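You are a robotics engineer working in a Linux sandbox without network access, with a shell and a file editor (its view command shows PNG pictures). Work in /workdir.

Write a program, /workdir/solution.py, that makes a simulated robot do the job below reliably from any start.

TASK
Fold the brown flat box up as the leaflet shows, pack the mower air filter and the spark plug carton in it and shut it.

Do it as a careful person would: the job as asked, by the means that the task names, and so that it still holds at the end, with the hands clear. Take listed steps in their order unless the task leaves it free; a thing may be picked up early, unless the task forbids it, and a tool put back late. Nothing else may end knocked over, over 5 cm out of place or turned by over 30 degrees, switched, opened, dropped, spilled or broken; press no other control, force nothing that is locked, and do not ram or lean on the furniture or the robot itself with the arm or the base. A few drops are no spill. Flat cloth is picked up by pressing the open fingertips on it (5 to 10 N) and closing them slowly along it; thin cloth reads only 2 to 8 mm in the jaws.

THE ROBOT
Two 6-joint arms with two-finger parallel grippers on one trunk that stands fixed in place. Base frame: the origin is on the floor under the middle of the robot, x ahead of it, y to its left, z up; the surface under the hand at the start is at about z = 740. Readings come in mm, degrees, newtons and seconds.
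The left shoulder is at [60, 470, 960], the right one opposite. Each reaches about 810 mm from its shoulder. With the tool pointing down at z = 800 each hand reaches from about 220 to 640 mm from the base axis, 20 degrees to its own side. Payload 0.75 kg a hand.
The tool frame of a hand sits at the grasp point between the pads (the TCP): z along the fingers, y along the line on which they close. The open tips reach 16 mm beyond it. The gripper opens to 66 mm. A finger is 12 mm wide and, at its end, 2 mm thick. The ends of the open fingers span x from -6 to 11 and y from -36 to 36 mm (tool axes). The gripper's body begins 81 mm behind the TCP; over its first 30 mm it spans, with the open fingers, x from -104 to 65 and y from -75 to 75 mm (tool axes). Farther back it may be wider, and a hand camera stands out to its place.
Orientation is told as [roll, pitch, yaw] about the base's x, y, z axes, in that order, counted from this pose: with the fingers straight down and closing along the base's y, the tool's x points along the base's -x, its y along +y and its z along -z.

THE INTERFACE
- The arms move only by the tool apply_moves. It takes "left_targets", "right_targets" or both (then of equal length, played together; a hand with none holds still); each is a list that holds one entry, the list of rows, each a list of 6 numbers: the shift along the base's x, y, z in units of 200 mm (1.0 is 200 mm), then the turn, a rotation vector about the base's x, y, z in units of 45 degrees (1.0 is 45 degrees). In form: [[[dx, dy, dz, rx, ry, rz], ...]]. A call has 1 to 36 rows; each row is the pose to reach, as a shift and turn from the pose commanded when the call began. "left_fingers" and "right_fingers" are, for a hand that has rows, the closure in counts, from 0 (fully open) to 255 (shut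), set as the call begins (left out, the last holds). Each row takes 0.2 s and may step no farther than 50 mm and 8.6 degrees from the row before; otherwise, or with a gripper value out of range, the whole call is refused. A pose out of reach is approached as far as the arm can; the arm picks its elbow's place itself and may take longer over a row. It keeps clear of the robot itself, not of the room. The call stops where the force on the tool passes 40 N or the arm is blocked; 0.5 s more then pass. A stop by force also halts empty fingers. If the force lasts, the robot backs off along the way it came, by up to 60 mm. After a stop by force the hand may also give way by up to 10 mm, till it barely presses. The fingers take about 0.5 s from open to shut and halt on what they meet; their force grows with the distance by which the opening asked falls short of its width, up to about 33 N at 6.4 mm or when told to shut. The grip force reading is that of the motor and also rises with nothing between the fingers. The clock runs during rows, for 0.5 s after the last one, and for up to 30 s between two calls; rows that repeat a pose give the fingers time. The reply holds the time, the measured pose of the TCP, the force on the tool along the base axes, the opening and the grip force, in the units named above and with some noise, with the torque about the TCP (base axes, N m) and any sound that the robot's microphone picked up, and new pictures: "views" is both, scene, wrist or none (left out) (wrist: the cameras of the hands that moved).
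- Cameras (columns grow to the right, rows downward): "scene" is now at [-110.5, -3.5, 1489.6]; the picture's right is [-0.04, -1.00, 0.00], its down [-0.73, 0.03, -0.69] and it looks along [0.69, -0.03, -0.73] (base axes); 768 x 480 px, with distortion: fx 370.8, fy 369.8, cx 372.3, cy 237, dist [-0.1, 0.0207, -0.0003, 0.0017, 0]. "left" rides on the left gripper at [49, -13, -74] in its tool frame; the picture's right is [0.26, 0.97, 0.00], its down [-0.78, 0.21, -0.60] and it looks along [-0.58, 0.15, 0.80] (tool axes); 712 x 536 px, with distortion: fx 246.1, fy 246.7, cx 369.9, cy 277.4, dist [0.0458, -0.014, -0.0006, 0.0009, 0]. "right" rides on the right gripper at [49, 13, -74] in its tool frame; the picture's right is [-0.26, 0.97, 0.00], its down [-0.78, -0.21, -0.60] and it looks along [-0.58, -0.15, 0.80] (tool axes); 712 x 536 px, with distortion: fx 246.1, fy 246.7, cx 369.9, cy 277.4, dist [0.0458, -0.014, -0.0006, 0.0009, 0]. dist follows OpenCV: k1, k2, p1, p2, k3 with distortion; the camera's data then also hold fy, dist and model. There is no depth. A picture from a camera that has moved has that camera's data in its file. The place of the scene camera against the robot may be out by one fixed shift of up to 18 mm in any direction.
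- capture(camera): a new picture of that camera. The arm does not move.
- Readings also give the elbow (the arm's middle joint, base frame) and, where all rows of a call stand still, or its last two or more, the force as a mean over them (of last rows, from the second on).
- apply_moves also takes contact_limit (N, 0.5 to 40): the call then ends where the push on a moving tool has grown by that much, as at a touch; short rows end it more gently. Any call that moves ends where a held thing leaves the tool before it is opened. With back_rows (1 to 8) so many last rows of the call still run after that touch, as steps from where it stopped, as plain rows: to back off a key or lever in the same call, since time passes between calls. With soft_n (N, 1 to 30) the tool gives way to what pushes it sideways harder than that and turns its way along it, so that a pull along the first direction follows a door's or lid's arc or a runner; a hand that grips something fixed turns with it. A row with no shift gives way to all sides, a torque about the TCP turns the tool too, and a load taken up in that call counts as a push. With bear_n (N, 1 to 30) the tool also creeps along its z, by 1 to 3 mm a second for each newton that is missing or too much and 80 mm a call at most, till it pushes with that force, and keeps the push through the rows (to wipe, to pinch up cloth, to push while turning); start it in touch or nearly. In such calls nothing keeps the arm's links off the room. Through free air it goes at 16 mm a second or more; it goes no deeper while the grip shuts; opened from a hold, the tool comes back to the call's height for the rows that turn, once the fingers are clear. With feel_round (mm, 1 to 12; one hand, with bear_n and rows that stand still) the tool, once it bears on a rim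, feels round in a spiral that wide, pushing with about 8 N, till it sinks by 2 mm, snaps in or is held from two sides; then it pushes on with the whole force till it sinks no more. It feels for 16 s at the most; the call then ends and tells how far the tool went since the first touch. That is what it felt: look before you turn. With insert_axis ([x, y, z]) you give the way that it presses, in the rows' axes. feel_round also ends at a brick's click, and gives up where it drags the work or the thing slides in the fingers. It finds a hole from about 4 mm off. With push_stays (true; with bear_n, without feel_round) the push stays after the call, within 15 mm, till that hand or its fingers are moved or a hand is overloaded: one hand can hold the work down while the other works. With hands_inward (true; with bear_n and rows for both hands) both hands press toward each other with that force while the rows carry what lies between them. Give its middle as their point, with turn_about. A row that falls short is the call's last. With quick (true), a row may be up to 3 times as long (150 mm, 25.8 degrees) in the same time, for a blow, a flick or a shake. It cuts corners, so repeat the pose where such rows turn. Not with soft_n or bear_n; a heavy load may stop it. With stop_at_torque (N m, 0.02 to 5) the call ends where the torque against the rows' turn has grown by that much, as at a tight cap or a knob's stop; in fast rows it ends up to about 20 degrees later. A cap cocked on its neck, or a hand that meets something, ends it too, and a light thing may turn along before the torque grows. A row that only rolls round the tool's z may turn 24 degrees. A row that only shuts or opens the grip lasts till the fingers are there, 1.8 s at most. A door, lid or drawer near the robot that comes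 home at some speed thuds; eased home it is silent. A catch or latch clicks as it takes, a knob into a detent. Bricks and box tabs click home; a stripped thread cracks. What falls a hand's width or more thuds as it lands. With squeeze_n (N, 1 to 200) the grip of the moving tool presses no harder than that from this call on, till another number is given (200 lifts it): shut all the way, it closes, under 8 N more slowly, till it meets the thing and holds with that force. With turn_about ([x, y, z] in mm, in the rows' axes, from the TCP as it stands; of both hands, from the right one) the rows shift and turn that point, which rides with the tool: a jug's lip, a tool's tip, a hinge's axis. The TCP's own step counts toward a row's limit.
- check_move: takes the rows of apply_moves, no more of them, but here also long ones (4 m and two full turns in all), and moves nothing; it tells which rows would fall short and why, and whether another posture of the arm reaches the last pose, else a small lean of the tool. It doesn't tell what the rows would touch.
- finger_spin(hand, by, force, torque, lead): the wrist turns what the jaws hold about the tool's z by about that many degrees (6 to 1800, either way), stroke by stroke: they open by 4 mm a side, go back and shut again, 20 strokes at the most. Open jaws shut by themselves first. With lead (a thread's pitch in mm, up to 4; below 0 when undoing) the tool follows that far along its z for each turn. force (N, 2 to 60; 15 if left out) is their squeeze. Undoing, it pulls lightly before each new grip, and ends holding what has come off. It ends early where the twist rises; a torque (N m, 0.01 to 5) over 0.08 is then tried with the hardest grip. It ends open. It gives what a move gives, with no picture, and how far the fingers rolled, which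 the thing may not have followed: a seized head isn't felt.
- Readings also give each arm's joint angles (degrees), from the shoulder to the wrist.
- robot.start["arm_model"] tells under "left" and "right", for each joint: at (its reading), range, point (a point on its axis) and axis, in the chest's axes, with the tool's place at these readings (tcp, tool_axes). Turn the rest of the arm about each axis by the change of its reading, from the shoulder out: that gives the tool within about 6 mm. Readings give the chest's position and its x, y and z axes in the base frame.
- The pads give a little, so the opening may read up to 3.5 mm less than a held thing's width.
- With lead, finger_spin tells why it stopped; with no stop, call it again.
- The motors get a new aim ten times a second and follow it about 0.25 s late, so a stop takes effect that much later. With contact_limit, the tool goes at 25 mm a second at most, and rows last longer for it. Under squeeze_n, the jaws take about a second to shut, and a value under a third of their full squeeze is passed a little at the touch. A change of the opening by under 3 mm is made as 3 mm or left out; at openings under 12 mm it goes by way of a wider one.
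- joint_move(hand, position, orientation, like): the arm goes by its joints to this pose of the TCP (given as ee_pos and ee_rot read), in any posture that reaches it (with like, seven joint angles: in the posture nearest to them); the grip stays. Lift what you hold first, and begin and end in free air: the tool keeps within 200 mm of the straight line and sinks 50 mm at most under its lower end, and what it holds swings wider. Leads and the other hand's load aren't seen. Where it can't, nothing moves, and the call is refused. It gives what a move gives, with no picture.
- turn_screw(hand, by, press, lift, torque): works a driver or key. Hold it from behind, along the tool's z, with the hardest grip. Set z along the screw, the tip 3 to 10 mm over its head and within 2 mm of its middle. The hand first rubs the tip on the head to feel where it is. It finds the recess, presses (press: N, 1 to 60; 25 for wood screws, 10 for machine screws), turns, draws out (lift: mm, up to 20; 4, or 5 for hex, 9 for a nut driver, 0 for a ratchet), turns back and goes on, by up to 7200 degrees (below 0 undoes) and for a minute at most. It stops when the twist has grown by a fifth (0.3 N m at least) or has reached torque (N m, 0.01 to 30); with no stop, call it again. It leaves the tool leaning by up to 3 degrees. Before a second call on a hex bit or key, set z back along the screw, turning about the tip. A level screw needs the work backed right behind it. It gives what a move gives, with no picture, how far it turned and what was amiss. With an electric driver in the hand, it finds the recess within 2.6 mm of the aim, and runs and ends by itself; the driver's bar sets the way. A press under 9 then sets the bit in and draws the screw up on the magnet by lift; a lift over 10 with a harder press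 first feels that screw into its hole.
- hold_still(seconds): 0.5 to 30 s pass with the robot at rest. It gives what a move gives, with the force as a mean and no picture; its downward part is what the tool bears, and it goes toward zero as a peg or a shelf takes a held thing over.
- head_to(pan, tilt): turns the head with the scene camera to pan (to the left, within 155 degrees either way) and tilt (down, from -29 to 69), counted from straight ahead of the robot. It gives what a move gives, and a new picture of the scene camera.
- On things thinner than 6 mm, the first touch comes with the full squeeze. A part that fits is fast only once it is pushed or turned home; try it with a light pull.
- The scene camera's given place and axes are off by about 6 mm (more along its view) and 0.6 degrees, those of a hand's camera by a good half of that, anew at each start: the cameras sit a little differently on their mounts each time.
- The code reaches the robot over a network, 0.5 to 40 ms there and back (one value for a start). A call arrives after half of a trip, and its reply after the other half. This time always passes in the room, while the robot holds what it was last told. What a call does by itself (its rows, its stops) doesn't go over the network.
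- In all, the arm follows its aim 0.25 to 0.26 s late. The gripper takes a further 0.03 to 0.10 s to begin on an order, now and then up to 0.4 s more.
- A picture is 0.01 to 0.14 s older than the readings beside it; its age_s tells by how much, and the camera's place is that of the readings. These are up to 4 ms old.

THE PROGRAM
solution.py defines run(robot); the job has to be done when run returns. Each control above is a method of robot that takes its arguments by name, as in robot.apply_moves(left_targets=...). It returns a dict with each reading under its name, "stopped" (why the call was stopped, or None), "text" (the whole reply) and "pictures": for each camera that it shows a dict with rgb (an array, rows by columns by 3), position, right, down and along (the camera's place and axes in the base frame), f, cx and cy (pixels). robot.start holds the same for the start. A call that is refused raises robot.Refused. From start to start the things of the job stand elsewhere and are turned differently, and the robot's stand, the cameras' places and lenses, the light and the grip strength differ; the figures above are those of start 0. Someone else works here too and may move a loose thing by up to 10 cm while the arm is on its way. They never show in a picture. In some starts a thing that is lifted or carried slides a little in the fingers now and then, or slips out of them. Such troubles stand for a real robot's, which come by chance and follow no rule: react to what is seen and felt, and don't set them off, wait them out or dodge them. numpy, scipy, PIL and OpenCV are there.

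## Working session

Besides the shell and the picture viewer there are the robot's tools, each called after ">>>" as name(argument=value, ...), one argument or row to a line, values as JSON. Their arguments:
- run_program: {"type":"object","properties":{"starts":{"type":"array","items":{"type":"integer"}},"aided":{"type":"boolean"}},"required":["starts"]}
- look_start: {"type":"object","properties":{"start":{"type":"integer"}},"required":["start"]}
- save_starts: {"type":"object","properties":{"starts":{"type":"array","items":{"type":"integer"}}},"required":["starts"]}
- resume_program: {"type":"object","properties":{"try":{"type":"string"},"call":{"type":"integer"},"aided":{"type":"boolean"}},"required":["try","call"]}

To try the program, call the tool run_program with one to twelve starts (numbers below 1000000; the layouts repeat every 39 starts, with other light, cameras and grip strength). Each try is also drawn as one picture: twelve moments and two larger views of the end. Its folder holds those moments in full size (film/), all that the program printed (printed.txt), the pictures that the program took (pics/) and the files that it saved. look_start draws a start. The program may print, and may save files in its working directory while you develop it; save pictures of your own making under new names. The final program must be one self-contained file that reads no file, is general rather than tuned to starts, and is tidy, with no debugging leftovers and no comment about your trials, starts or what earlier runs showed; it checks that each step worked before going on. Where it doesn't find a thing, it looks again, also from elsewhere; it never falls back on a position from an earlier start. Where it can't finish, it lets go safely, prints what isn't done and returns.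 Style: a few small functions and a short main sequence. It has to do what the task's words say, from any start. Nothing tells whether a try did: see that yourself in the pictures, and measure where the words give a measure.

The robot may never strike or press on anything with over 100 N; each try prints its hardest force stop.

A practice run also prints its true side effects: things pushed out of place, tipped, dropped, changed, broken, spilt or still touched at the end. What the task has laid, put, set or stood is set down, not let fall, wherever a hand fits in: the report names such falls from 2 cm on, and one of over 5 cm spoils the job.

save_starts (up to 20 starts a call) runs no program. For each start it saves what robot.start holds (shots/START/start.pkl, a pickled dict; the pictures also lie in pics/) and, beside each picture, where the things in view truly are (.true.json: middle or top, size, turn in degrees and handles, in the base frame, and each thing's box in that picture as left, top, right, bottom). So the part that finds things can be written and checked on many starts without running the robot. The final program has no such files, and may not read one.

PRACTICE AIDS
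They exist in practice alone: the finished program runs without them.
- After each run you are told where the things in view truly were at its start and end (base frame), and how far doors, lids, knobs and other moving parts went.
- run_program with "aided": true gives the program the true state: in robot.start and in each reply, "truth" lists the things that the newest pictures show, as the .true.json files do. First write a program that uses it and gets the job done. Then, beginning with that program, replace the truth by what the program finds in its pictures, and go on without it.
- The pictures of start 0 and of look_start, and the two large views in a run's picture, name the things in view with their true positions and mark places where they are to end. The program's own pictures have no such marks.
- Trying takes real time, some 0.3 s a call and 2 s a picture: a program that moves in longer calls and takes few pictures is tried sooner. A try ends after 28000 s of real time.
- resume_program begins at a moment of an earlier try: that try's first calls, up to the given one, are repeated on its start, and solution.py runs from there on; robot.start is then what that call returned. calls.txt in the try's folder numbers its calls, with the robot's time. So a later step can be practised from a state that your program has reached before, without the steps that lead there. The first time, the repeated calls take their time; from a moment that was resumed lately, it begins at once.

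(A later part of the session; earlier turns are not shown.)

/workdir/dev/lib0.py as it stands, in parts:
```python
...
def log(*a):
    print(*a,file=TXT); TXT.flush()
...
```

>>> run_program(
  starts=[28],
  aided=true,
)

```text
start 28: the program ran to its end; ended at 28 s after 16 calls; force stops 0; side effects: none; picture: runs/004_start28/film.png
truly, at the start (base frame, mm): brown flat box middle [420.0, 160.0, 741.0], turned 4.0 degrees; mower air filter middle [460.0, -182.0, 750.0], turned 152.0 degrees; brown flat box inside top [420.0, 162.0, 743.0], turned 4.0 degrees; spark plug carton middle [340.0, -144.0, 751.0], turned -68.0 degrees; brown flat box left side middle [304.0, 152.0, 741.0], turned to 0.0 degrees (shut 90.0, open 0.0); brown flat box left front ear middle [311.0, 45.0, 741.0], turned to -0.0 degrees (shut 90.0, open 0.0); brown flat box left back ear middle [297.0, 258.0, 741.0], turned to 0.0 degrees (shut 90.0, open 0.0); brown flat box back wall middle [412.0, 266.0, 741.0], turned to -0.0 degrees (shut 90.0, open 0.0); brown flat box inner wall middle [431.0, -1.0, 741.0], turned to 0.0 degrees (shut 90.0, open 0.0); brown flat box wall top middle [429.0, 26.0, 741.0], turned to -0.0 degrees (shut 90.0, open 0.0); brown flat box front wall middle [427.0, 54.0, 741.0], turned to -0.0 degrees (shut 90.0, open 0.0); brown flat box left lid wing middle [300.0, 363.0, 741.0], turned to 0.0 degrees (shut 90.0, open 0.0); brown flat box lid middle [406.0, 367.0, 741.0], turned to 0.0 degrees (shut 90.0, open 0.0); brown flat box right side middle [536.0, 168.0, 741.0], turned to 0.0 degrees (shut 90.0, open 0.0); brown flat box right back ear middle [528.0, 274.0, 741.0], turned to 0.0 degrees (shut 90.0, open 0.0); brown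 flat box right front ear middle [543.0, 61.0, 741.0], turned to -0.0 degrees (shut 90.0, open 0.0)
truly, at the end (base frame, mm): brown flat box middle [420.0, 160.0, 741.0], turned 4.0 degrees; mower air filter middle [460.0, -182.0, 750.0], turned 152.0 degrees; brown flat box inside top [420.0, 162.0, 743.0], turned 4.0 degrees; spark plug carton middle [340.0, -144.0, 751.0], turned -68.0 degrees; brown flat box front wall middle [427.0, 54.0, 741.0], turned to -0.0 degrees (shut 90.0, open 0.0); brown flat box wall top middle [429.0, 26.0, 741.0], turned to -0.0 degrees (shut 90.0, open 0.0); brown flat box left front ear middle [311.0, 45.0, 741.0], turned to -0.0 degrees (shut 90.0, open 0.0); brown flat box inner wall middle [431.0, -1.0, 741.0], turned to 0.0 degrees (shut 90.0, open 0.0); brown flat box left side middle [304.0, 152.0, 741.0], turned to 0.0 degrees (shut 90.0, open 0.0); brown flat box right front ear middle [543.0, 61.0, 741.0], turned to -0.0 degrees (shut 90.0, open 0.0); brown flat box right side middle [536.0, 168.0, 741.0], turned to 0.0 degrees (shut 90.0, open 0.0); brown flat box back wall middle [412.0, 266.0, 741.0], turned to -0.0 degrees (shut 90.0, open 0.0); brown flat box left back ear middle [297.0, 258.0, 741.0], turned to 0.0 degrees (shut 90.0, open 0.0); brown flat box right back ear middle [528.0, 274.0, 741.0], turned to 0.0 degrees (shut 90.0, open 0.0); leaflet middle [700.0, 69.0, 873.0], turned -92.0 degrees; brown flat box lid middle [406.0, 367.0, 741.0], turned to 0.0 degrees (shut 90.0, open 0.0)
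truly, parts that move: brown flat box left side turns from 90 (shut) to 0 (open) degrees: 0 at the start, 0 to 0 on the way, 0 at the end; brown flat box left front ear turns from 90 (shut) to 0 (open) degrees: -0 at the start, -0 to -0 on the way, -0 at the end; brown flat box left back ear turns from 90 (shut) to 0 (open) degrees: 0 at the start, 0 to 0 on the way, 0 at the end; brown flat box back wall turns from 90 (shut) to 0 (open) degrees: -0 at the start, -0 to -0 on the way, -0 at the end; brown flat box inner wall turns from 90 (shut) to 0 (open) degrees: 0 at the start, 0 to 0 on the way, 0 at the end; brown flat box wall top turns from 90 (shut) to 0 (open) degrees: -0 at the start, -0 to -0 on the way, -0 at the end; brown flat box front wall turns from 90 (shut) to 0 (open) degrees: -0 at the start, -0 to -0 on the way, -0 at the end; brown flat box left lid wing turns from 90 (shut) to 0 (open) degrees: 0 at the start, 0 to 0 on the way, 0 at the end
```

```bash
cd /workdir; cat runs/004_start28/log.txt; ls runs/004_start28 runs/004_start28/pics | grep -v json | tr '\n' ' '; cat > dev/view.py <<'EOF'
import sys,cv2,numpy as np,glob
# view.py rundir cols scale name1 name2 ...
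d=sys.argv[1];cols=int(sys.argv[2]);sc=float(sys.argv[3])
ims=[]
for n in sys.argv[4:]:
    for f in sorted(glob.glob(f'{d}/pics/{n}.png')) or sorted(glob.glob(f'{d}/{n}')):
        a=cv2.imread(f)
        c=np.zeros((536,768,3),np.uint8); 
        if a.shape[0]>536 or a.shape[1]>768:
            k=min(536/a.shape[0],768/a.shape[1]);a=cv2.resize(a,None,fx=k,fy=k,interpolation=cv2.INTER_AREA)
        c[:a.shape[0],:a.shape[1]]=a
        c=cv2.resize(c,None,fx=sc,fy=sc,interpolation=cv2.INTER_AREA)
        cv2.putText(c,f.split('/')[-1][:-4],(5,18),0,0.6,(0,0,255),2)
        ims.append(c)
while len(ims)%cols: ims.append(ims[0]*0)
cv2.imwrite('tmp/v.png',np.vstack([np.hstack(ims[i:i+cols]) for i in range(0,len(ims),cols)]))
EOF
python3 dev/view.py runs/004_start28 2 1 '00[3-7]_left' 
```

```text
 right cmd [ 330. -380. 1000.] at [ 330.7 -378.8 1002.3] [-0.3, 1.4, 0.1] F [5.9, 2.3, 1.7] w 66.0  box [420.0, 160.0, 741.0] 4.0 t0 
blank left cmd [470.  40. 860.] at [424.6  76.5 914.7] [0.2, 21.5, 0.1] F [-3.1, 3.1, 0.4] w 66.0  box [420.0, 160.0, 741.0] 4.0 t0 
blank left cmd [470. 160. 860.] at [423.  195.2 899.2] [1.0, 23.6, 0.6] F [8.56, -5.87, -0.85] w 66.0  box [420.0, 160.0, 741.0] 4.0 t0 
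blank left cmd [470. 280. 860.] at [420.7 314.7 907.4] [0.2, 23.5, 0.2] F [7.8, -2.65, -0.96] w 66.0  box [420.0, 160.0, 741.0] 4.0 t0 
blank left cmd [470. 400. 860.] at [420.5 435.  908.1] [-0.6, 23.6, 0.0] F [7.76, -0.56, -1.14] w 66.0  box [420.0, 160.0, 741.0] 4.0 t0 
blank left cmd [490. 220. 980.] at [ 445.8  258.2 1037. ] [-0.4, 16.7, -0.1] F [-7.8, 3.7, -3.05] w 66.0  box [420.0, 160.0, 741.0] 4.0 t0 
 left cmd [420.  40. 960.] at [ 373.4   78.5 1016.1] [-0.1, -7.9, 0.2] F [-4.58, 6.18, -1.81] w 66.0  box [420.0, 160.0, 741.0] 4.0 t0 
grip right cmd [ 400. -150. 1040.] at [ 399.4 -153.  1042.3] [2.3, -60.0, 88.6] F [-5.57, -2.46, -0.92] w 66.0  box [420.0, 160.0, 741.0] 4.0 t0 
 left cmd [420.  40. 960.] at [375.4  74.3 998.1] [-0.2, -6.1, -44.8] F [5.37, -7.42, 1.33] w 66.0  box [420.0, 160.0, 741.0] 4.0 t0 
 left cmd [420.  40. 960.] at [ 373.5   75.8 1014.6] [-1.2, -8.2, -90.1] F [-5.68, 5.81, -2.91] w 66.0  box [420.0, 160.0, 741.0] 4.0 t0 
 left cmd [420.  40. 960.] at [ 374.2   76.7 1014.7] [-1.4, -8.7, -134.8] F [-7.11, 7.38, -3.64] w 66.0  box [420.0, 160.0, 741.0] 4.0 t0 
 left cmd [420.  40. 960.] at [376.9  75.8 998.1] [-2.8, -6.8, -89.9] F [7.68, -8.55, 2.04] w 0.0  box [420.0, 160.0, 741.0] 4.0 t0 
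runs/004_start28: calls.txt film film.png log.pkl log.txt pics printed.txt solution.py  runs/004_start28/pics: 000_left.png 000_right.png 000_scene.png 002_left.png 003_left.png 005_left.png 006_left.png 007_left.png 010_right.png 010_scene.png 012_right.png 014_right.png 017_right.png 018_left.png 018_scene.png 019_right.png 
```

View /workdir/tmp/v.png

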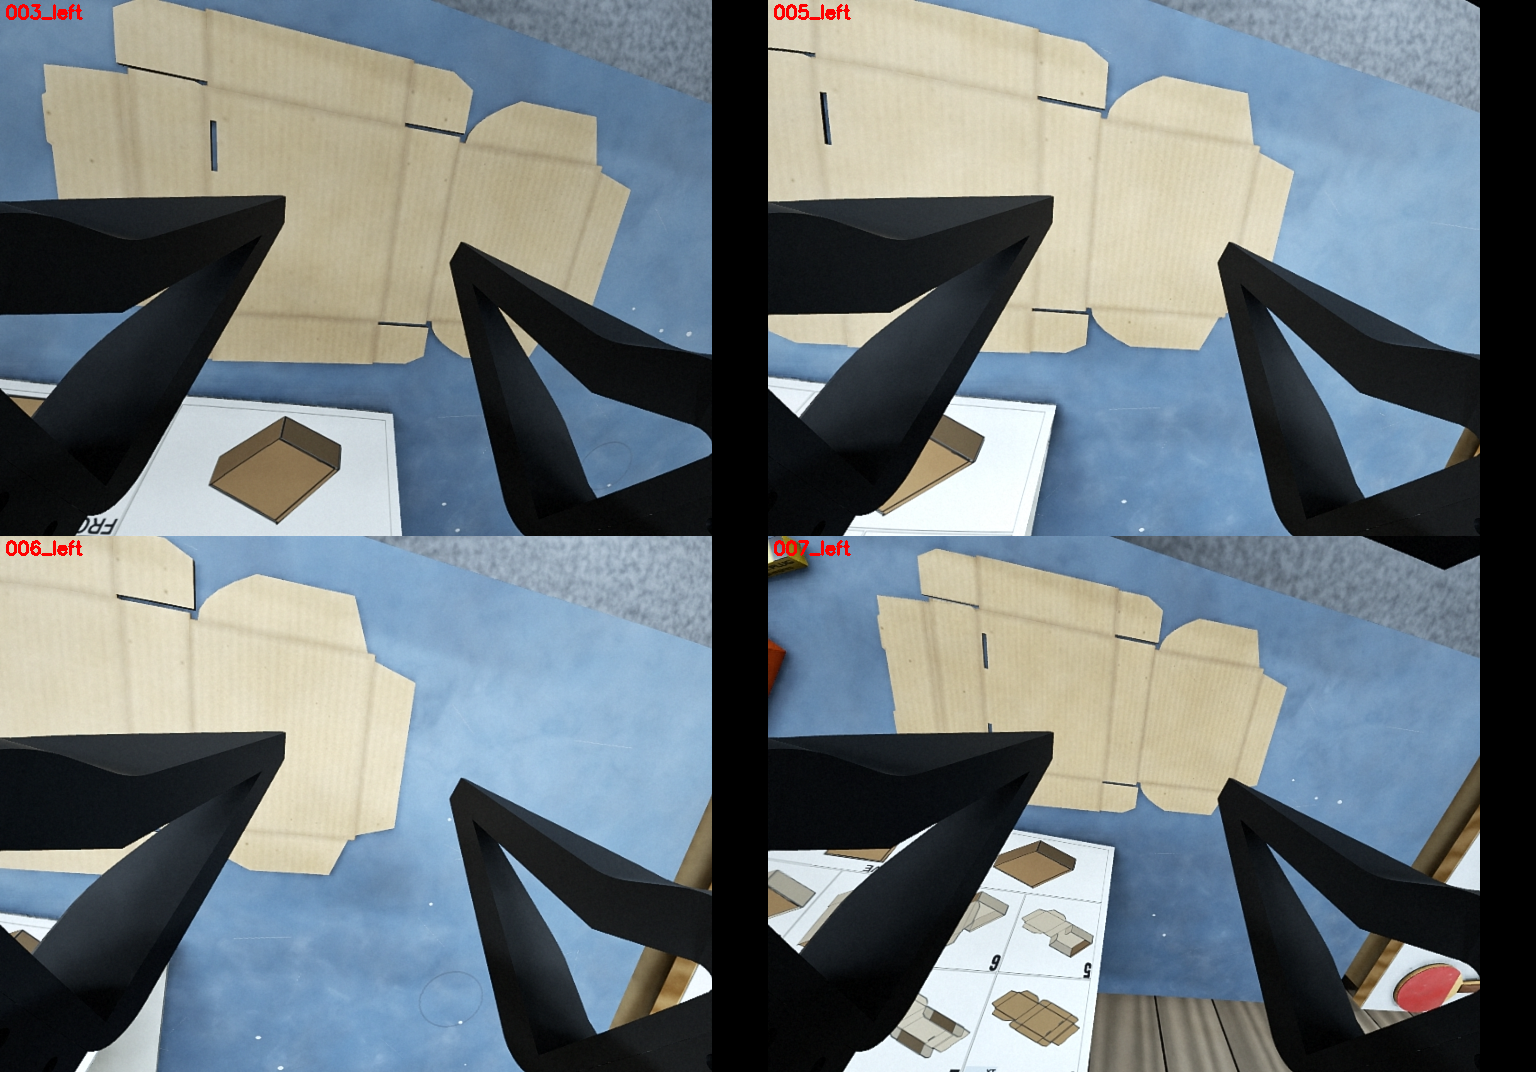

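```bash
cd /workdir; python3 -c "
import pickle,numpy as np
from scipy.spatial.transform import Rotation as Rot
np.set_printoptions(precision=2,suppress=True,linewidth=200)
L=pickle.load(open('runs/004_start28/log.pkl','rb'))
print(L[2][1]['text'][:900]); print(L[2][1].keys())
R0=np.diag([-1.,1,-1])
for s in range(0,39,3):
    d=pickle.load(open(f'shots/{s}/start.pkl','rb'))
    out=[]
    for n in ('left','right'):
        c=d['pictures'][n];R=Rot.from_euler('xyz',d[n+'_ee_rot'],degrees=True).as_matrix()@R0
        out+=[R.T@(c['position']-d[n+'_ee_pos']),R.T@c['along']]
    sc=d['pictures']['scene']
    print(s,*out,c['f'],c['rgb'].shape[:2],'|',sc['position'],sc['f'],sc['rgb'].shape[:2])
"; python3 dev/view.py runs/004_start28 3 0.7 '01*_right' 018_left
```

```text
clock: 4.9
left_ee_pos: [424.6, 76.5, 914.7]
left_ee_rot: [0.2, 21.5, 0.1]
left_contact_force: [-3.1, 3.1, 0.4]
left_torque: [-0.02, -0.1, 0.04]
left_grip_width: 66.0
left_grasp_force: 0.0
left_joint angles: [42.0, 63.5, 0.0, 15.0, 15.9, 117.0, 47.3]
left_elbow: [279.2, 273.0, 1040.9]
left hand out of reach, approached as far as the arm can: row 7 (row 7: the arm is stretched; short by 15.0 mm and 2.0 degrees)
right_ee_pos: [330.5, -379.0, 1002.1]
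right_ee_rot: [-0.3, 1.5, 0.0]
right_contact_force: [5.3, 1.4, 1.2]
right_torque: [-0.1, 0.15, 0.04]
right_grip_width: 66.0
right_grasp_force: 0.0
right_joint angles: [18.5, -11.7, 0.0, 114.0, 0.2, 79.2, 18.4]
right_elbow: [58.1, -471.1, 1266.1]
left joints allow a turn about the tool's z of: [220.0, -120.0]
chest position: [-0.1, 0.2, 960.1]
chest axes: [[1.0, 0.0, 0.0], [0.0, 1.0, 0.0], [0.0, 0.0, 1.0]]
head pan, tilt: [-1.5, 45.5]
dict_keys(['stopped', 'text', 'clock', 'left_ee_pos', 'left_ee_rot', 'left_contact_force', 'left_torque', 'left_grip_width', 'left_grasp_force', 'left_joint angles', 'left_elbow', 'left hand out of reach, approached as far as the arm can', 'right_ee_pos', 'right_ee_rot', 'right_contact_force', 'right_torque', 'right_grip_width', 'right_grasp_force', 'right_joint angles', 'right_elbow', "left joints allow a turn about the tool's z of", 'chest position', 'chest axes', 'head pan, tilt', 'truth', 'pictures'])
0 [ 47.95 -12.93 -73.92] [-0.58  0.15  0.8 ] [ 48.82  12.64 -74.09] [-0.58 -0.15  0.8 ] 246.1 (536, 712) | [-110.5   -3.5 1489.6] 370.8 (480, 768)
3 [ 48.89 -13.24 -73.78] [-0.58  0.15  0.8 ] [ 48.53  12.86 -74.47] [-0.58 -0.15  0.8 ] 246.1 (536, 712) | [-111.7  -16.4 1489.8] 443.1 (480, 768)
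6 [ 48.12 -12.27 -73.97] [-0.58  0.15  0.8 ] [ 48.1  12.7 -74.5] [-0.58 -0.15  0.8 ] 246.1 (536, 712) | [-118.7   11.6 1479.8] 359.4 (480, 768)
9 [ 49.17 -12.76 -73.7 ] [-0.58  0.15  0.8 ] [ 48.8   13.11 -74.4 ] [-0.58 -0.15  0.8 ] 246.1 (536, 712) | [-125.3   -2.3 1472. ] 438.9 (480, 768)
12 [ 48.54 -12.46 -73.79] [-0.58  0.15  0.8 ] [ 48.13  12.61 -74.32] [-0.58 -0.15  0.8 ] 246.1 (536, 712) | [-122.2  -18.5 1477.1] 363.2 (480, 768)
15 [ 48.97 -12.81 -73.66] [-0.58  0.15  0.8 ] [ 48.7   13.11 -74.4 ] [-0.58 -0.15  0.8 ] 246.1 (536, 712) | [-125.3   35.6 1479.8] 431.0 (480, 768)
18 [ 48.92 -13.2  -73.93] [-0.58  0.15  0.8 ] [ 48.95  13.21 -74.23] [-0.58 -0.15  0.8 ] 246.1 (536, 712) | [-136.9   17.8 1463.5] 351.8 (480, 768)
21 [ 48.49 -13.34 -73.88] [-0.58  0.15  0.8 ] [ 49.02  12.71 -73.91] [-0.58 -0.15  0.8 ] 246.1 (536, 712) | [-117.5   16.5 1482.1] 387.5 (480, 768)
24 [ 48.39 -12.57 -73.95] [-0.58  0.15  0.8 ] [ 48.02  12.91 -74.02] [-0.58 -0.15  0.8 ] 246.1 (536, 712) | [-122.2   -7.4 1475.4] 339.1 (480, 768)
27 [ 48.52 -12.14 -73.59] [-0.57  0.15  0.8 ] [ 48.23  12.79 -74.35] [-0.58 -0.15  0.8 ] 246.1 (536, 712) | [-133.   -23.9 1468.1] 400.7 (480, 768)
30 [ 48.04 -13.41 -73.75] [-0.58  0.15  0.8 ] [ 48.9   12.78 -74.32] [-0.58 -0.15  0.8 ] 246.1 (536, 712) | [-127.8   38.9 1478.9] 389.5 (480, 768)
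33 [ 48.09 -13.04 -73.88] [-0.58  0.15  0.8 ] [ 48.7   12.18 -74.14] [-0.58 -0.15  0.8 ] 246.1 (536, 712) | [-124.6   -6.8 1472.9] 384.3 (480, 768)
36 [ 48.62 -13.2  -73.85] [-0.58  0.15  0.8 ] [ 48.69  13.12 -74.29] [-0.58 -0.15  0.8 ] 246.1 (536, 712) | [-123.6   31.5 1479.9] 402.5 (480, 768)
```

View /workdir/tmp/v.png

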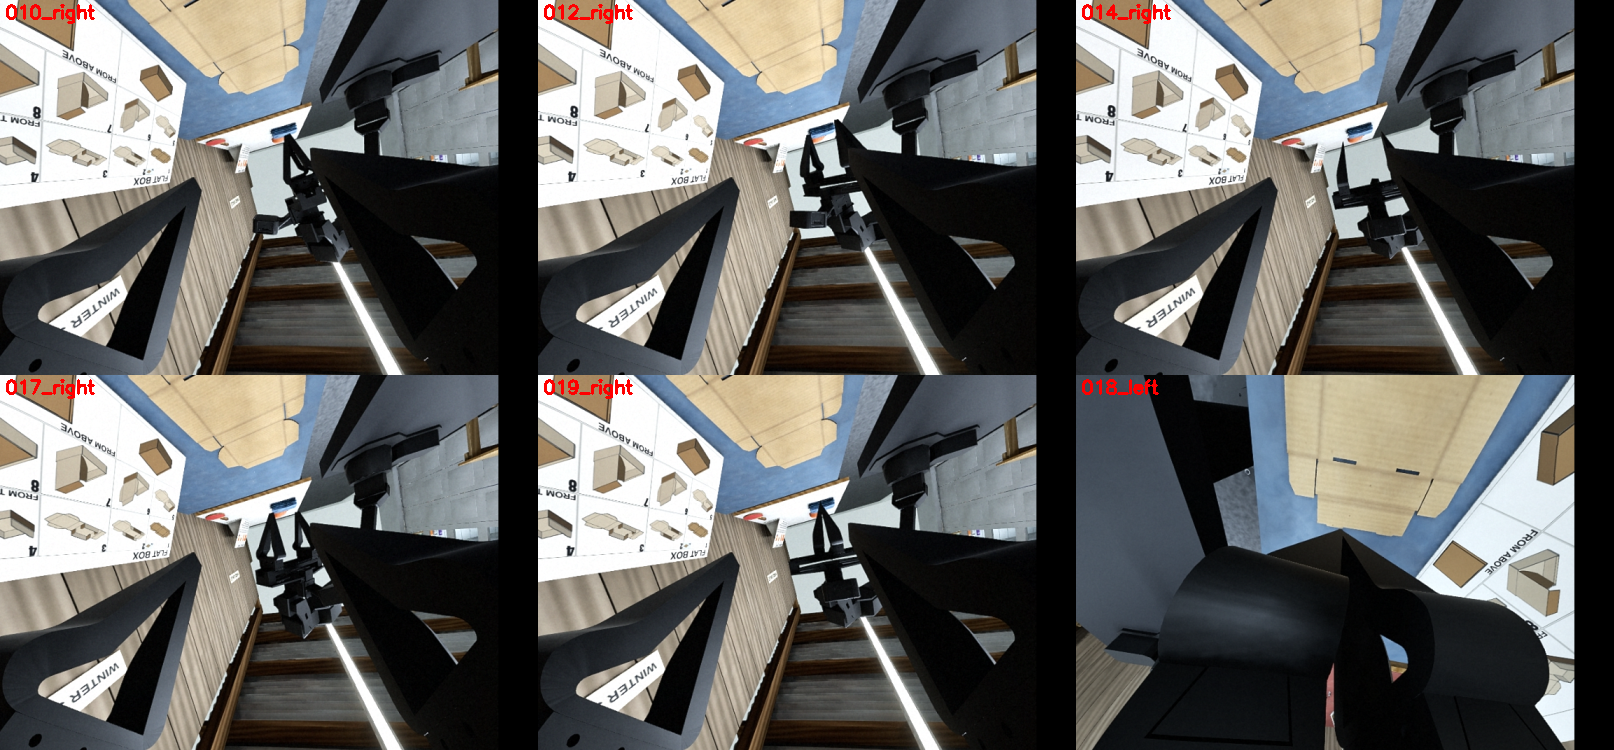

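```bash
cd /workdir; cat > dev/geom.py <<'EOF'
import json,numpy as np
np.set_printoptions(precision=1,suppress=True,linewidth=200)
data=[]
for s in range(39):
    d={}
    for c in ('scene','left','right'):
        for x in json.load(open(f'shots/{s}/pics/000_{c}.true.json'))['things']:
            n=x['name']
            if n.startswith('brown'):
                for k in('centre','pivot','top'):
                    if k in x: d[n[15:]+':'+k]=np.array(x[k][:2])
                if 'handles' in x: d[n[15:]+':handle']=np.array(x['handles'][0][:2])
                if n=='brown flat box': yaw=x['yaw']
    data.append((d,np.radians(yaw)))
def R(a): return np.array([[np.cos(a),-np.sin(a)],[np.sin(a),np.cos(a)]])
poses=[(d[':centre'],y) for d,y in data]
for it in range(20):
    M={}
    for (d,_),(c,y) in zip(data,poses):
        for k,v in d.items(): M.setdefault(k,[]).append(R(-y)@(v-c))
    m={k:np.mean(v,0) for k,v in M.items()}
    poses=[]
    for d,_ in data:
        A=np.array([m[k] for k in d]);B=np.array([d[k] for k in d])
        a=A-A.mean(0);b=B-B.mean(0)
        y=np.arctan2((a[:,0]*b[:,1]-a[:,1]*b[:,0]).sum(),(a*b).sum())
        poses.append((B.mean(0)-R(y)@A.mean(0),y))
y0=np.arctan2(m['lid:pivot'][0]-m['inner wall:pivot'][0],m['lid:pivot'][1]-m['inner wall:pivot'][1])
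for k in sorted(m): print(k,R(y0)@(m[k]-m[':centre']),np.std(M[k],0),len(M[k]))
EOF
python3 dev/geom.py
cat > dev/rect.py <<'EOF'
import pickle,numpy as np,cv2
def project(c,P):
    R=np.array([c['right'],c['down'],c['along']]);Q=(P-c['position'])@R.T
    x=Q[...,0]/Q[...,2];y=Q[...,1]/Q[...,2];k1,k2,p1,p2,k3=c['dist'];r2=x*x+y*y
    g=1+k1*r2+k2*r2*r2
    u=c['f']*(x*g+2*p1*x*y+p2*(r2+2*x*x))+c['cx'];v=c['fy']*(y*g+p1*(r2+2*y*y)+2*p2*x*y)+c['cy']
    bad=(Q[...,2]<1)|(r2>4)
    return np.where(bad,-9,u),np.where(bad,-9,v)
def rect(c,cen,yaw,s=2.5):
    a=np.radians(yaw)
    by,bx=np.meshgrid(np.arange(-220,360,1/s),np.arange(-170,170,1/s))
    P=np.stack([cen[0]+np.cos(a)*bx-np.sin(a)*by,cen[1]+np.sin(a)*bx+np.cos(a)*by,bx*0+743],-1)
    u,v=project(c,P)
    return cv2.remap(c['rgb'][...,::-1],u.astype('f4'),v.astype('f4'),cv2.INTER_CUBIC)
if __name__=='__main__':
    L=pickle.load(open('runs/004_start28/log.pkl','rb'))
    im=[rect(L[i][1]['pictures']['left'],(420,160),4) for i in (2,3)]
    cv2.imwrite('tmp/v.png',np.vstack(im))
EOF
python3 dev/rect.py
```

```text
:centre [0. 0.] [0.3 0.3] 39
back wall:centre [  0.1 106.4] [0.3 0.3] 39
back wall:pivot [ 0.1 81.7] [0.3 0.3] 39
front wall:centre [   0.  -106.3] [0.3 0.3] 38
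front wall:pivot [  0.  -81.5] [0.3 0.3] 38
inner wall:centre [  -0.  -161.5] [0.3 0.3] 37
inner wall:handle [  -0.1 -177.6] [0.3 0.3] 37
inner wall:pivot [   0.1 -137.3] [0.3 0.3] 37
inside:top [0.1 1.8] [0.3 0.3] 39
left back ear:centre [-115.8  105.9] [0.3 0.3] 32
left back ear:handle [-106.1  126.8] [0.3 0.3] 32
left back ear:pivot [-116.6   78.4] [0.3 0.3] 32
left front ear:centre [-116.  -107.3] [0.3 0.3] 34
left front ear:handle [-106.1 -130.1] [0.3 0.3] 34
left front ear:pivot [-116.7  -78.1] [0.3 0.3] 34
left lid wing:centre [-105.7  210.6] [0.3 0.3] 29
left lid wing:handle [-119.8  221.8] [0.3 0.3] 29
left lid wing:pivot [-86.8 207.4] [0.2 0.3] 29
left side:centre [-116.1    0.1] [0.3 0.3] 37
left side:pivot [-91.4   0. ] [0.3 0.2] 37
lid flap:centre [  0.2 303.9] [0.1 0.3] 6
lid flap:handle [  0.1 316.7] [0.2 0.3] 6
lid flap:pivot [  0.2 283.7] [0.3 0.3] 6
lid:centre [  0.2 207.4] [0.3 0.3] 39
lid:pivot [  0.1 130.6] [0.3 0.2] 39
right back ear:centre [116.1 105.7] [0.3 0.3] 39
right back ear:handle [111.9 126.7] [0.3 0.3] 39
right back ear:pivot [116.8  78.3] [0.3 0.3] 39
right front ear:centre [ 116.  -107.5] [0.3 0.3] 32
right front ear:handle [ 111.7 -130.2] [0.2 0.2] 32
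right front ear:pivot [116.7 -78.2] [0.3 0.3] 32
right lid wing:centre [106.  210.5] [0.3 0.3] 20
right lid wing:handle [120.1 221.7] [0.2 0.3] 20
right lid wing:pivot [ 87.1 207.3] [0.2 0.3] 20
right side:centre [116.2   0.1] [0.2 0.3] 39
right side:pivot [91.6  0. ] [0.3 0.3] 39
wall top:centre [  -0.  -134.1] [0.3 0.3] 38
wall top:pivot [  -0.1 -130.5] [0.3 0.3] 38
```

View /workdir/tmp/v.png

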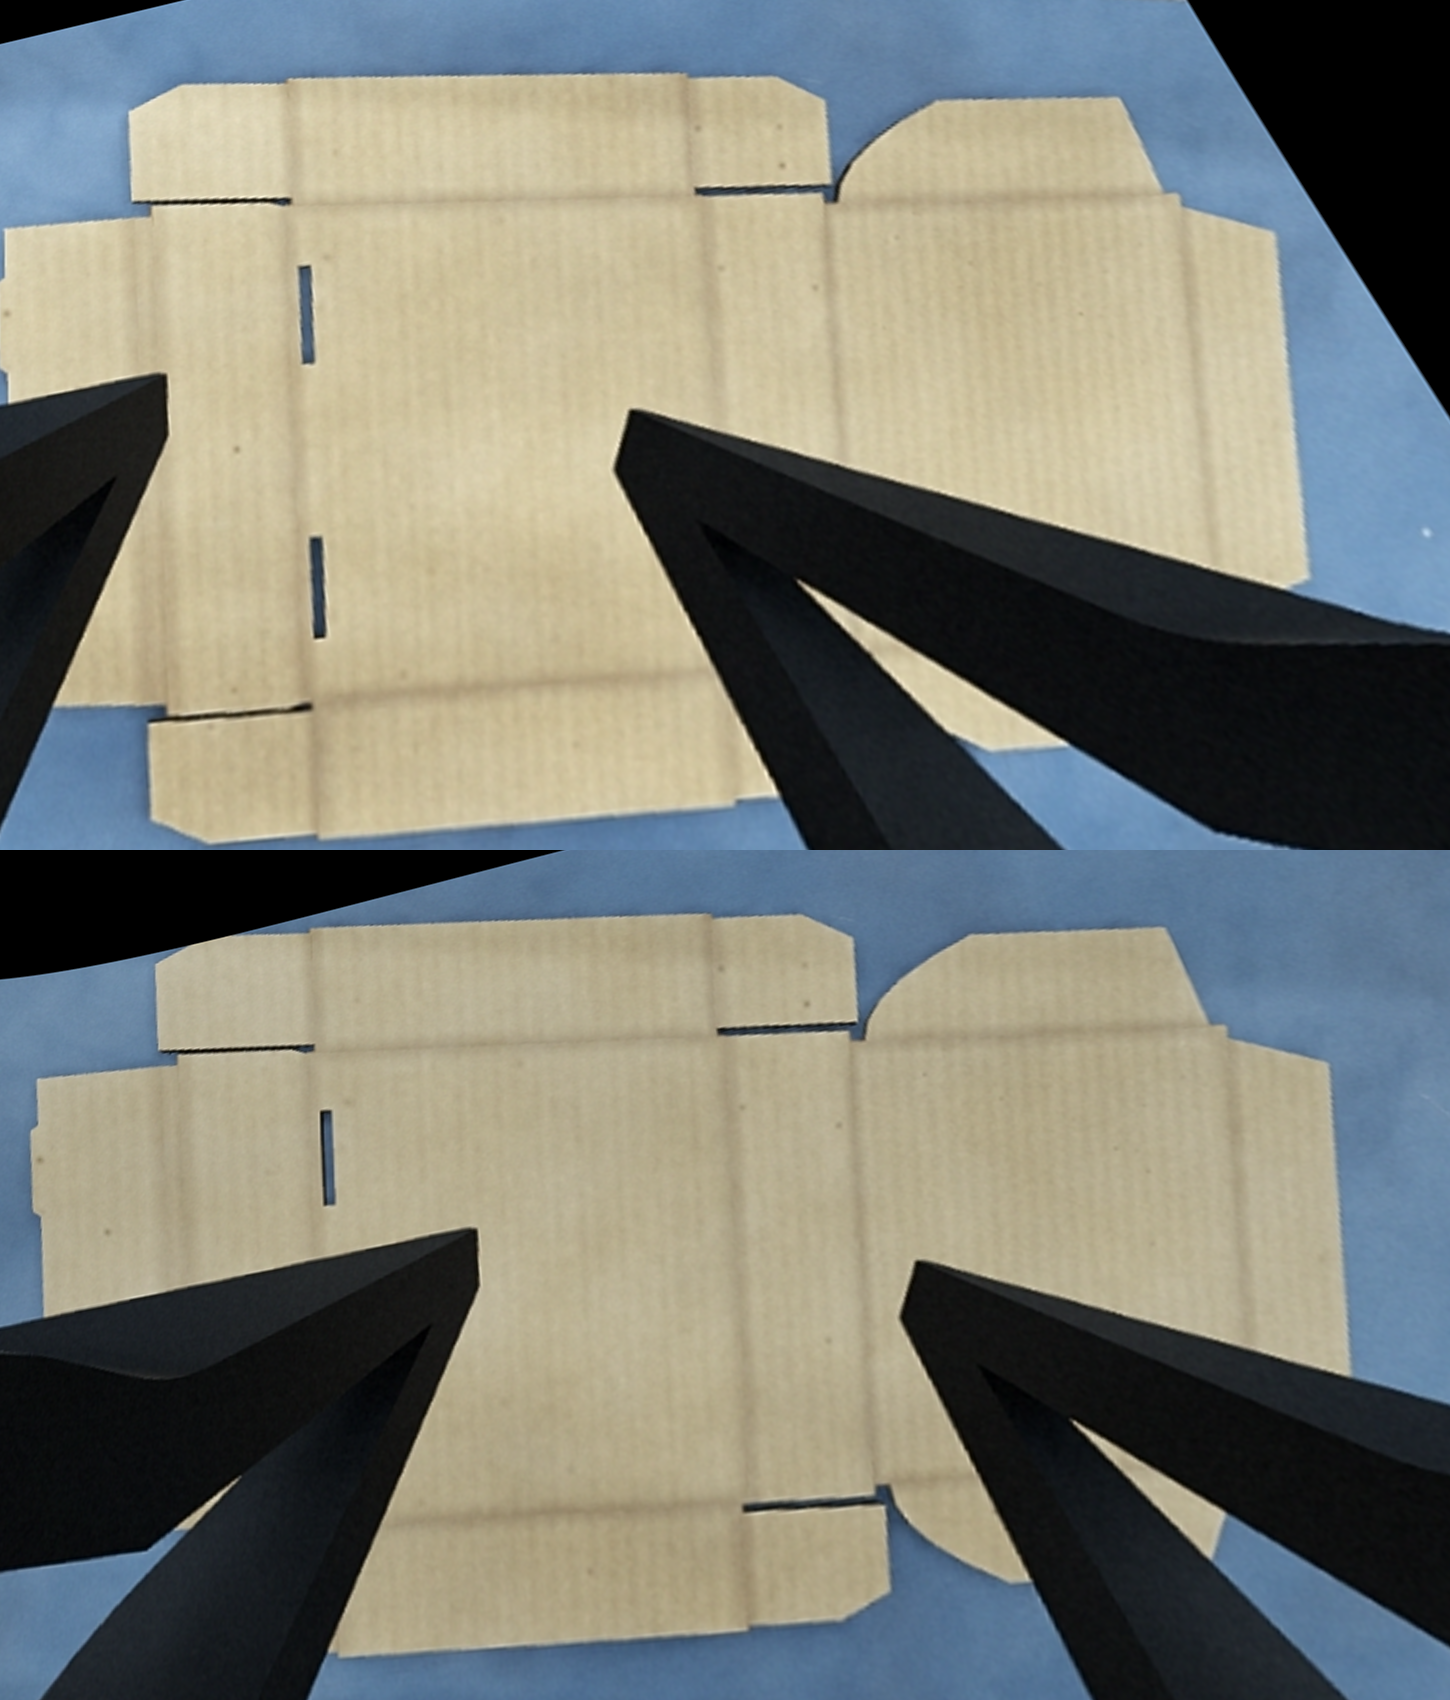

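```bash
cd /workdir; cat > dev/rect2.py <<'EOF'
import sys; sys.path.insert(0,'dev')
from rect import *
from scipy.optimize import least_squares
from scipy.spatial.transform import Rotation as Rot
L=pickle.load(open('runs/004_start28/log.pkl','rb'))
c=dict(L[3][1]['pictures']['left'])
a=np.radians(4);Rb=np.array([[np.cos(a),-np.sin(a),0],[np.sin(a),np.cos(a),0],[0,0,1]]);cb=np.array([420,160,740])
def W(p): return np.c_[p,np.full(len(p),3)]@Rb.T+cb
pix=np.array([(311,928),(710,914),(338,1657),(747,1631),(1329,1063),(37,1079),(853,1041),(877,1486)],float)-[0,850]
seen=np.c_[pix[:,1]/2.5-170,pix[:,0]/2.5-220]
uv=np.array(project(c,W(seen))).T
def cam(x):
    d=dict(c);R=Rot.from_rotvec(x[3:6]/300).as_matrix()
    d['position']=c['position']+x[:3]
    for k in('right','down','along'): d[k]=R@c[k]
    return d
def res(x):
    m=np.array([(-141,-x[6]),(-141,x[6]),(141,-x[6]),(141,x[6]),(-x[7],324),(-x[8],-x[9]),(-x[10],131),(x[10],131)])
    return np.r_[(np.array(project(cam(x),W(m))).T-uv).ravel(),(x[9]-183)*1]
r=least_squares(res,[0,0,0,0,0,0,79.5,72,86,183,88]);print(r.x.round(1),r.fun.round(1))
im=rect(cam(r.x),(420,160),4,3.0)
for y in range(-200,350,20):
    for x in range(-160,170,20): cv2.circle(im,(int((y+220)*3),int((x+170)*3)),2 if (x%100 or y%100) else 4,(0,0,255),-1)
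cv2.imwrite('tmp/v.png',im[:560])
EOF
python3 dev/rect2.py
```

```text
[  3.9   3.3  -6.5   6.    5.8 -14.3  78.3  71.2  86.  184.1  87.6] [-0.1 -0.7  0.5 -0.6  0.8  0.7  0.1  0.9 -0.3 -0.1  0.7 -0.1 -1.2  0.1
 -0.8  0.3  1.1]
```

View /workdir/tmp/v.png

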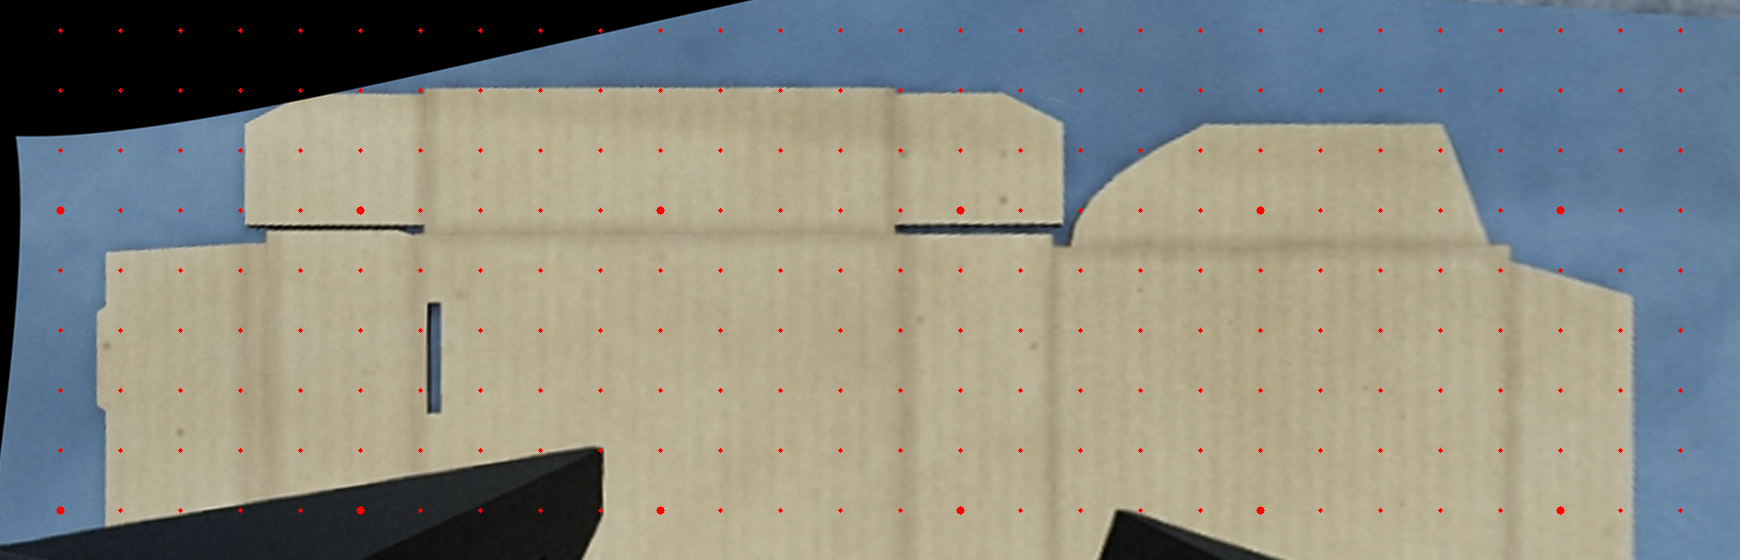

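```bash
cd /workdir
cat > dev/base.py <<'EOF'
import numpy as np
import cv2
from scipy.spatial.transform import Rotation

TABLE = 740.0
CARD = 3.0


# ---------------------------------------------------------------- geometry

def turn(axis, degrees):
    """Rotation matrix about an axis."""
    axis = np.asarray(axis, float)
    return Rotation.from_rotvec(axis / np.linalg.norm(axis) * np.radians(degrees)).as_matrix()


def pose(rotation=np.eye(3), position=(0, 0, 0)):
    frame = np.eye(4)
    frame[:3, :3], frame[:3, 3] = rotation, position
    return frame


def about(point, axis, degrees):
    """The motion that turns about an axis through a point."""
    rotation = turn(axis, degrees)
    return pose(rotation, point - rotation @ point)


def apply(frame, points):
    return np.asarray(points, float) @ frame[:3, :3].T + frame[:3, 3]


def unit(vector):
    vector = np.asarray(vector, float)
    return vector / np.linalg.norm(vector, axis=-1, keepdims=True)


def rotvec(rotation):
    return Rotation.from_matrix(rotation).as_rotvec(degrees=True)


def from_rotvec(degrees):
    return Rotation.from_rotvec(degrees, degrees=True).as_matrix()


inv = np.linalg.inv
X, Y, Z = np.eye(3)
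TOOL_DOWN = np.diag([-1.0, 1.0, -1.0])


# ---------------------------------------------------------------- the arms' kinematics

UPPER_ARM, UPPER_BEND, FOREARM, HAND = 305.9, 11.3, 300.0, 199.7
JOINT_LOW = np.array([-175.0, -104, 2, -175, -105, -175])
JOINT_HIGH = np.array([175.0, 70, 178, 175, 126, 175])
SIDE = {'left': 1, 'right': -1}


def shoulder(hand):
    return np.array([60.0, 470.0 * SIDE[hand], 960.0])


def chain(hand, q):
    """Tool pose, and a point and the axis of each joint, at the joint angles q."""
    s = SIDE[hand]
    r1 = turn(Z, -s * q[0])
    elbow = shoulder(hand) + r1 @ turn(Y, q[1] + UPPER_BEND) @ Z * UPPER_ARM
    r3 = r1 @ turn(Y, q[1] + q[2] - 90)
    wrist = elbow + r3 @ X * FOREARM
    r5 = r3 @ turn(X, -s * q[3]) @ turn(Y, q[4])
    r6 = r5 @ turn(X, -s * q[5])
    tool = pose(r6 @ turn(Y, 90), wrist + r6 @ X * HAND)
    points = np.array([shoulder(hand), shoulder(hand), elbow, wrist, wrist, wrist])
    axes = np.array([-s * Z, r1 @ Y, r1 @ Y, -s * r3 @ X, r5 @ Y, -s * r6 @ X])
    return tool, points, axes


def forward(hand, q):
    return chain(hand, q)[0]


def inverse(hand, tool, like=None):
    """Joint angles (elbow up) that reach a tool pose, nearest to `like`; None if it is too far."""
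    s = SIDE[hand]
    arm = tool[:3, 3] - tool[:3, 2] * HAND - shoulder(hand)
    reach = np.linalg.norm(arm)
    if reach > UPPER_ARM + FOREARM - 0.01:
        return None
    q1 = -s * np.degrees(np.arctan2(arm[1], arm[0]))
    inner = np.degrees(np.arccos((UPPER_ARM ** 2 + FOREARM ** 2 - reach ** 2) / (2 * UPPER_ARM * FOREARM)))
    lift = np.degrees(np.arcsin(FOREARM * np.sin(np.radians(inner)) / reach))
    q2 = np.degrees(np.arccos(arm[2] / reach)) - lift - UPPER_BEND
    q3 = 180 - inner + UPPER_BEND
    rest = (turn(Z, -s * q1) @ turn(Y, q2 + q3 - 90)).T @ tool[:3, :3] @ turn(Y, -90)
    q5 = np.degrees(np.arccos(np.clip(rest[0, 0], -1, 1)))
    q4 = -s * np.degrees(np.arctan2(rest[1, 0], -rest[2, 0]))
    q6 = -s * np.degrees(np.arctan2(rest[0, 1], rest[0, 2]))
    options = [np.array([q1, q2, q3, q4, q5, q6]),
               np.array([q1, q2, q3, q4 - 180 * np.sign(q4), -q5, q6 - 180 * np.sign(q6)])]
    if like is None:
        return options[0]
    for q in options:
        q[[3, 5]] += 360 * np.round((like[[3, 5]] - q[[3, 5]]) / 360)
    return min(options, key=lambda q: np.abs(q - like).sum())


def read_pose(reply, hand):
    rotation = Rotation.from_euler('xyz', reply[hand + '_ee_rot'], degrees=True).as_matrix()
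    return pose(rotation @ TOOL_DOWN, reply[hand + '_ee_pos'])


def read_joints(reply, hand):
    return np.delete(np.array(reply[hand + '_joint angles'], float), 2)


# ---------------------------------------------------------------- the box

def mirrored(half):
    return half + [(-x, y) for x, y in reversed(half)]


def box_panels():
    """name: (parent, point on the crease, crease axis, outline) in the flat box's frame: the origin is under
    the middle of the bottom, y points to the lid, and a positive angle folds a panel up."""
    panels = {
        'bottom': (None, (0, 0), X, mirrored([(91.5, -81.5), (91.5, 81.5)])),
        'front': ('bottom', (0, -81.5), -X, mirrored([(93.2, -130.5), (93.2, -87), (91.5, -81.5)])),
        'rim': ('front', (0, -130.5), -X, mirrored([(89, -137.3), (89, -130.5)])),
        'inner': ('rim', (0, -137.3), -X, mirrored([(33, -184.7), (34.7, -187.7), (66.3, -187.7), (68, -184.7),
                                                    (85.7, -184.7), (88.7, -137.3)])),
        'back': ('bottom', (0, 81.5), X, mirrored([(91.5, 81.5), (91.5, 130.5)])),
        'lid': ('back', (0, 130.5), X, mirrored([(88.3, 130.5), (88.3, 283.5)])),
        'flap': ('lid', (0, 283.5), X, mirrored([(82.7, 283.5), (71, 324.3)])),
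    }
    for s, tag in ((1, '+'), (-1, '-')):
        def sided(outline):
            return [(s * x, y) for x, y in outline][::s]
        panels['side' + tag] = ('bottom', (s * 91.5, 0), -s * Y,
                                sided([(91.5, -78.3), (140.7, -78.3), (140.7, 78.3), (91.5, 78.3)]))
        panels['front ear' + tag] = ('side' + tag, (0, -78.3), -X,
                                     sided([(95, -138.3), (128.7, -138.3), (138.7, -118.3), (138.7, -78.3), (95, -78.3)]))
        panels['back ear' + tag] = ('side' + tag, (0, 78.3), X,
                                    sided([(95, 78.3), (138.7, 78.3), (138.7, 114.3), (128.7, 134.3), (95, 134.3)]))
        panels['wing' + tag] = ('lid', (s * 87, 0), -s * Y,
                                sided([(88.3, 136.7), (98, 140), (106, 146), (113, 154), (121, 167), (128.3, 181),
                                       (128.3, 261), (88.3, 276)]))
    return {name: (parent, np.array([*point, CARD / 2]), axis, np.array(outline, float))
            for name, (parent, point, axis, outline) in panels.items()}


PANELS = box_panels()


def panel_frames(folds):
    """For each panel the motion from its flat place to its folded one."""
    frames = {None: np.eye(4)}
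    for name, (parent, point, axis, _) in PANELS.items():
        frames[name] = frames[parent] @ about(point, axis, folds.get(name, 0.0))
    return frames
EOF
cat > dev/t1.py <<'EOF'
import sys,pickle; sys.path.insert(0,'dev')
from base import *
np.set_printoptions(precision=2,suppress=True,linewidth=200)
L=pickle.load(open('runs/004_start28/log.pkl','rb'))
for tag,o in L[::2]:
    if 'left_ee_pos' not in o: continue
    for h in SIDE:
        q=read_joints(o,h);T=read_pose(o,h);F=forward(h,q)
        print(h,q,F[:3,3]-T[:3,3],rotvec(F[:3,:3]@T[:3,:3].T),inverse(h,T,q)-q)
EOF
python3 dev/t1.py
```

```text
left [50.1  6.7 81.1  0.1 92.8 50.1] [-0.38 -0.42 -0.14] [-0.    0.06 -0.1 ] [-0.06 -0.04  0.02 -0.05 -0.02  0.04]
right [61.2 21.6 61.9  0.  97.1 61.1] [0.04 0.47 0.21] [ 0.07 -0.01 -0.  ] [-0.01 -0.05  0.12 -0.03  0.   -0.02]
left [ 42.   63.5  15.   15.9 117.   47.3] [-0.04 -0.34 -0.45] [-0.08  0.03 -0.07] [-0.01 -0.14  0.19 -0.07 -0.02  0.04]
right [ 18.5 -11.7 114.    0.2  79.2  18.4] [0.27 0.32 0.25] [ 0.01 -0.01  0.06] [-0.04 -0.04  0.09 -0.01 -0.03  0.02]
left [19.5 26.8 84.9  7.6 90.8 18.2] [-0.27 -0.35 -0.47] [-0.03  0.19 -0.05] [-0.02 -0.13  0.07 -0.07 -0.12  0.04]
right [ 18.4 -11.7 114.1   0.2  79.1  18.3] [0.72 0.11 0.14] [0.01 0.09 0.06] [ 0.05 -0.18  0.2  -0.04 -0.1   0.11]
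left [ 25.4  27.7  56.6   8.  110.6  27.2] [ 0.05 -0.22 -0.65] [-0.03  0.1   0.01] [ 0.01 -0.08 -0.01 -0.07  0.02 -0.  ]
right [ 18.4 -11.8 114.2   0.2  79.1  18.3] [0.51 0.14 0.14] [0.01 0.09 0.06] [ 0.03 -0.14  0.17 -0.04 -0.1   0.1 ]
left [53.9 26.  61.9 -6.3 87.3 54. ] [-0.03 -0.68  0.23] [-0.07  0.08 -0.13] [-0.   -0.11  0.23 -0.12 -0.09  0.14]
right [ 22.8   6.4 104.9  66.5  61.4 -98.2] [0.39 0.25 0.28] [-0.03 -0.13  0.02] [-0.03 -0.03  0.12  0.06  0.05  0.01]
```

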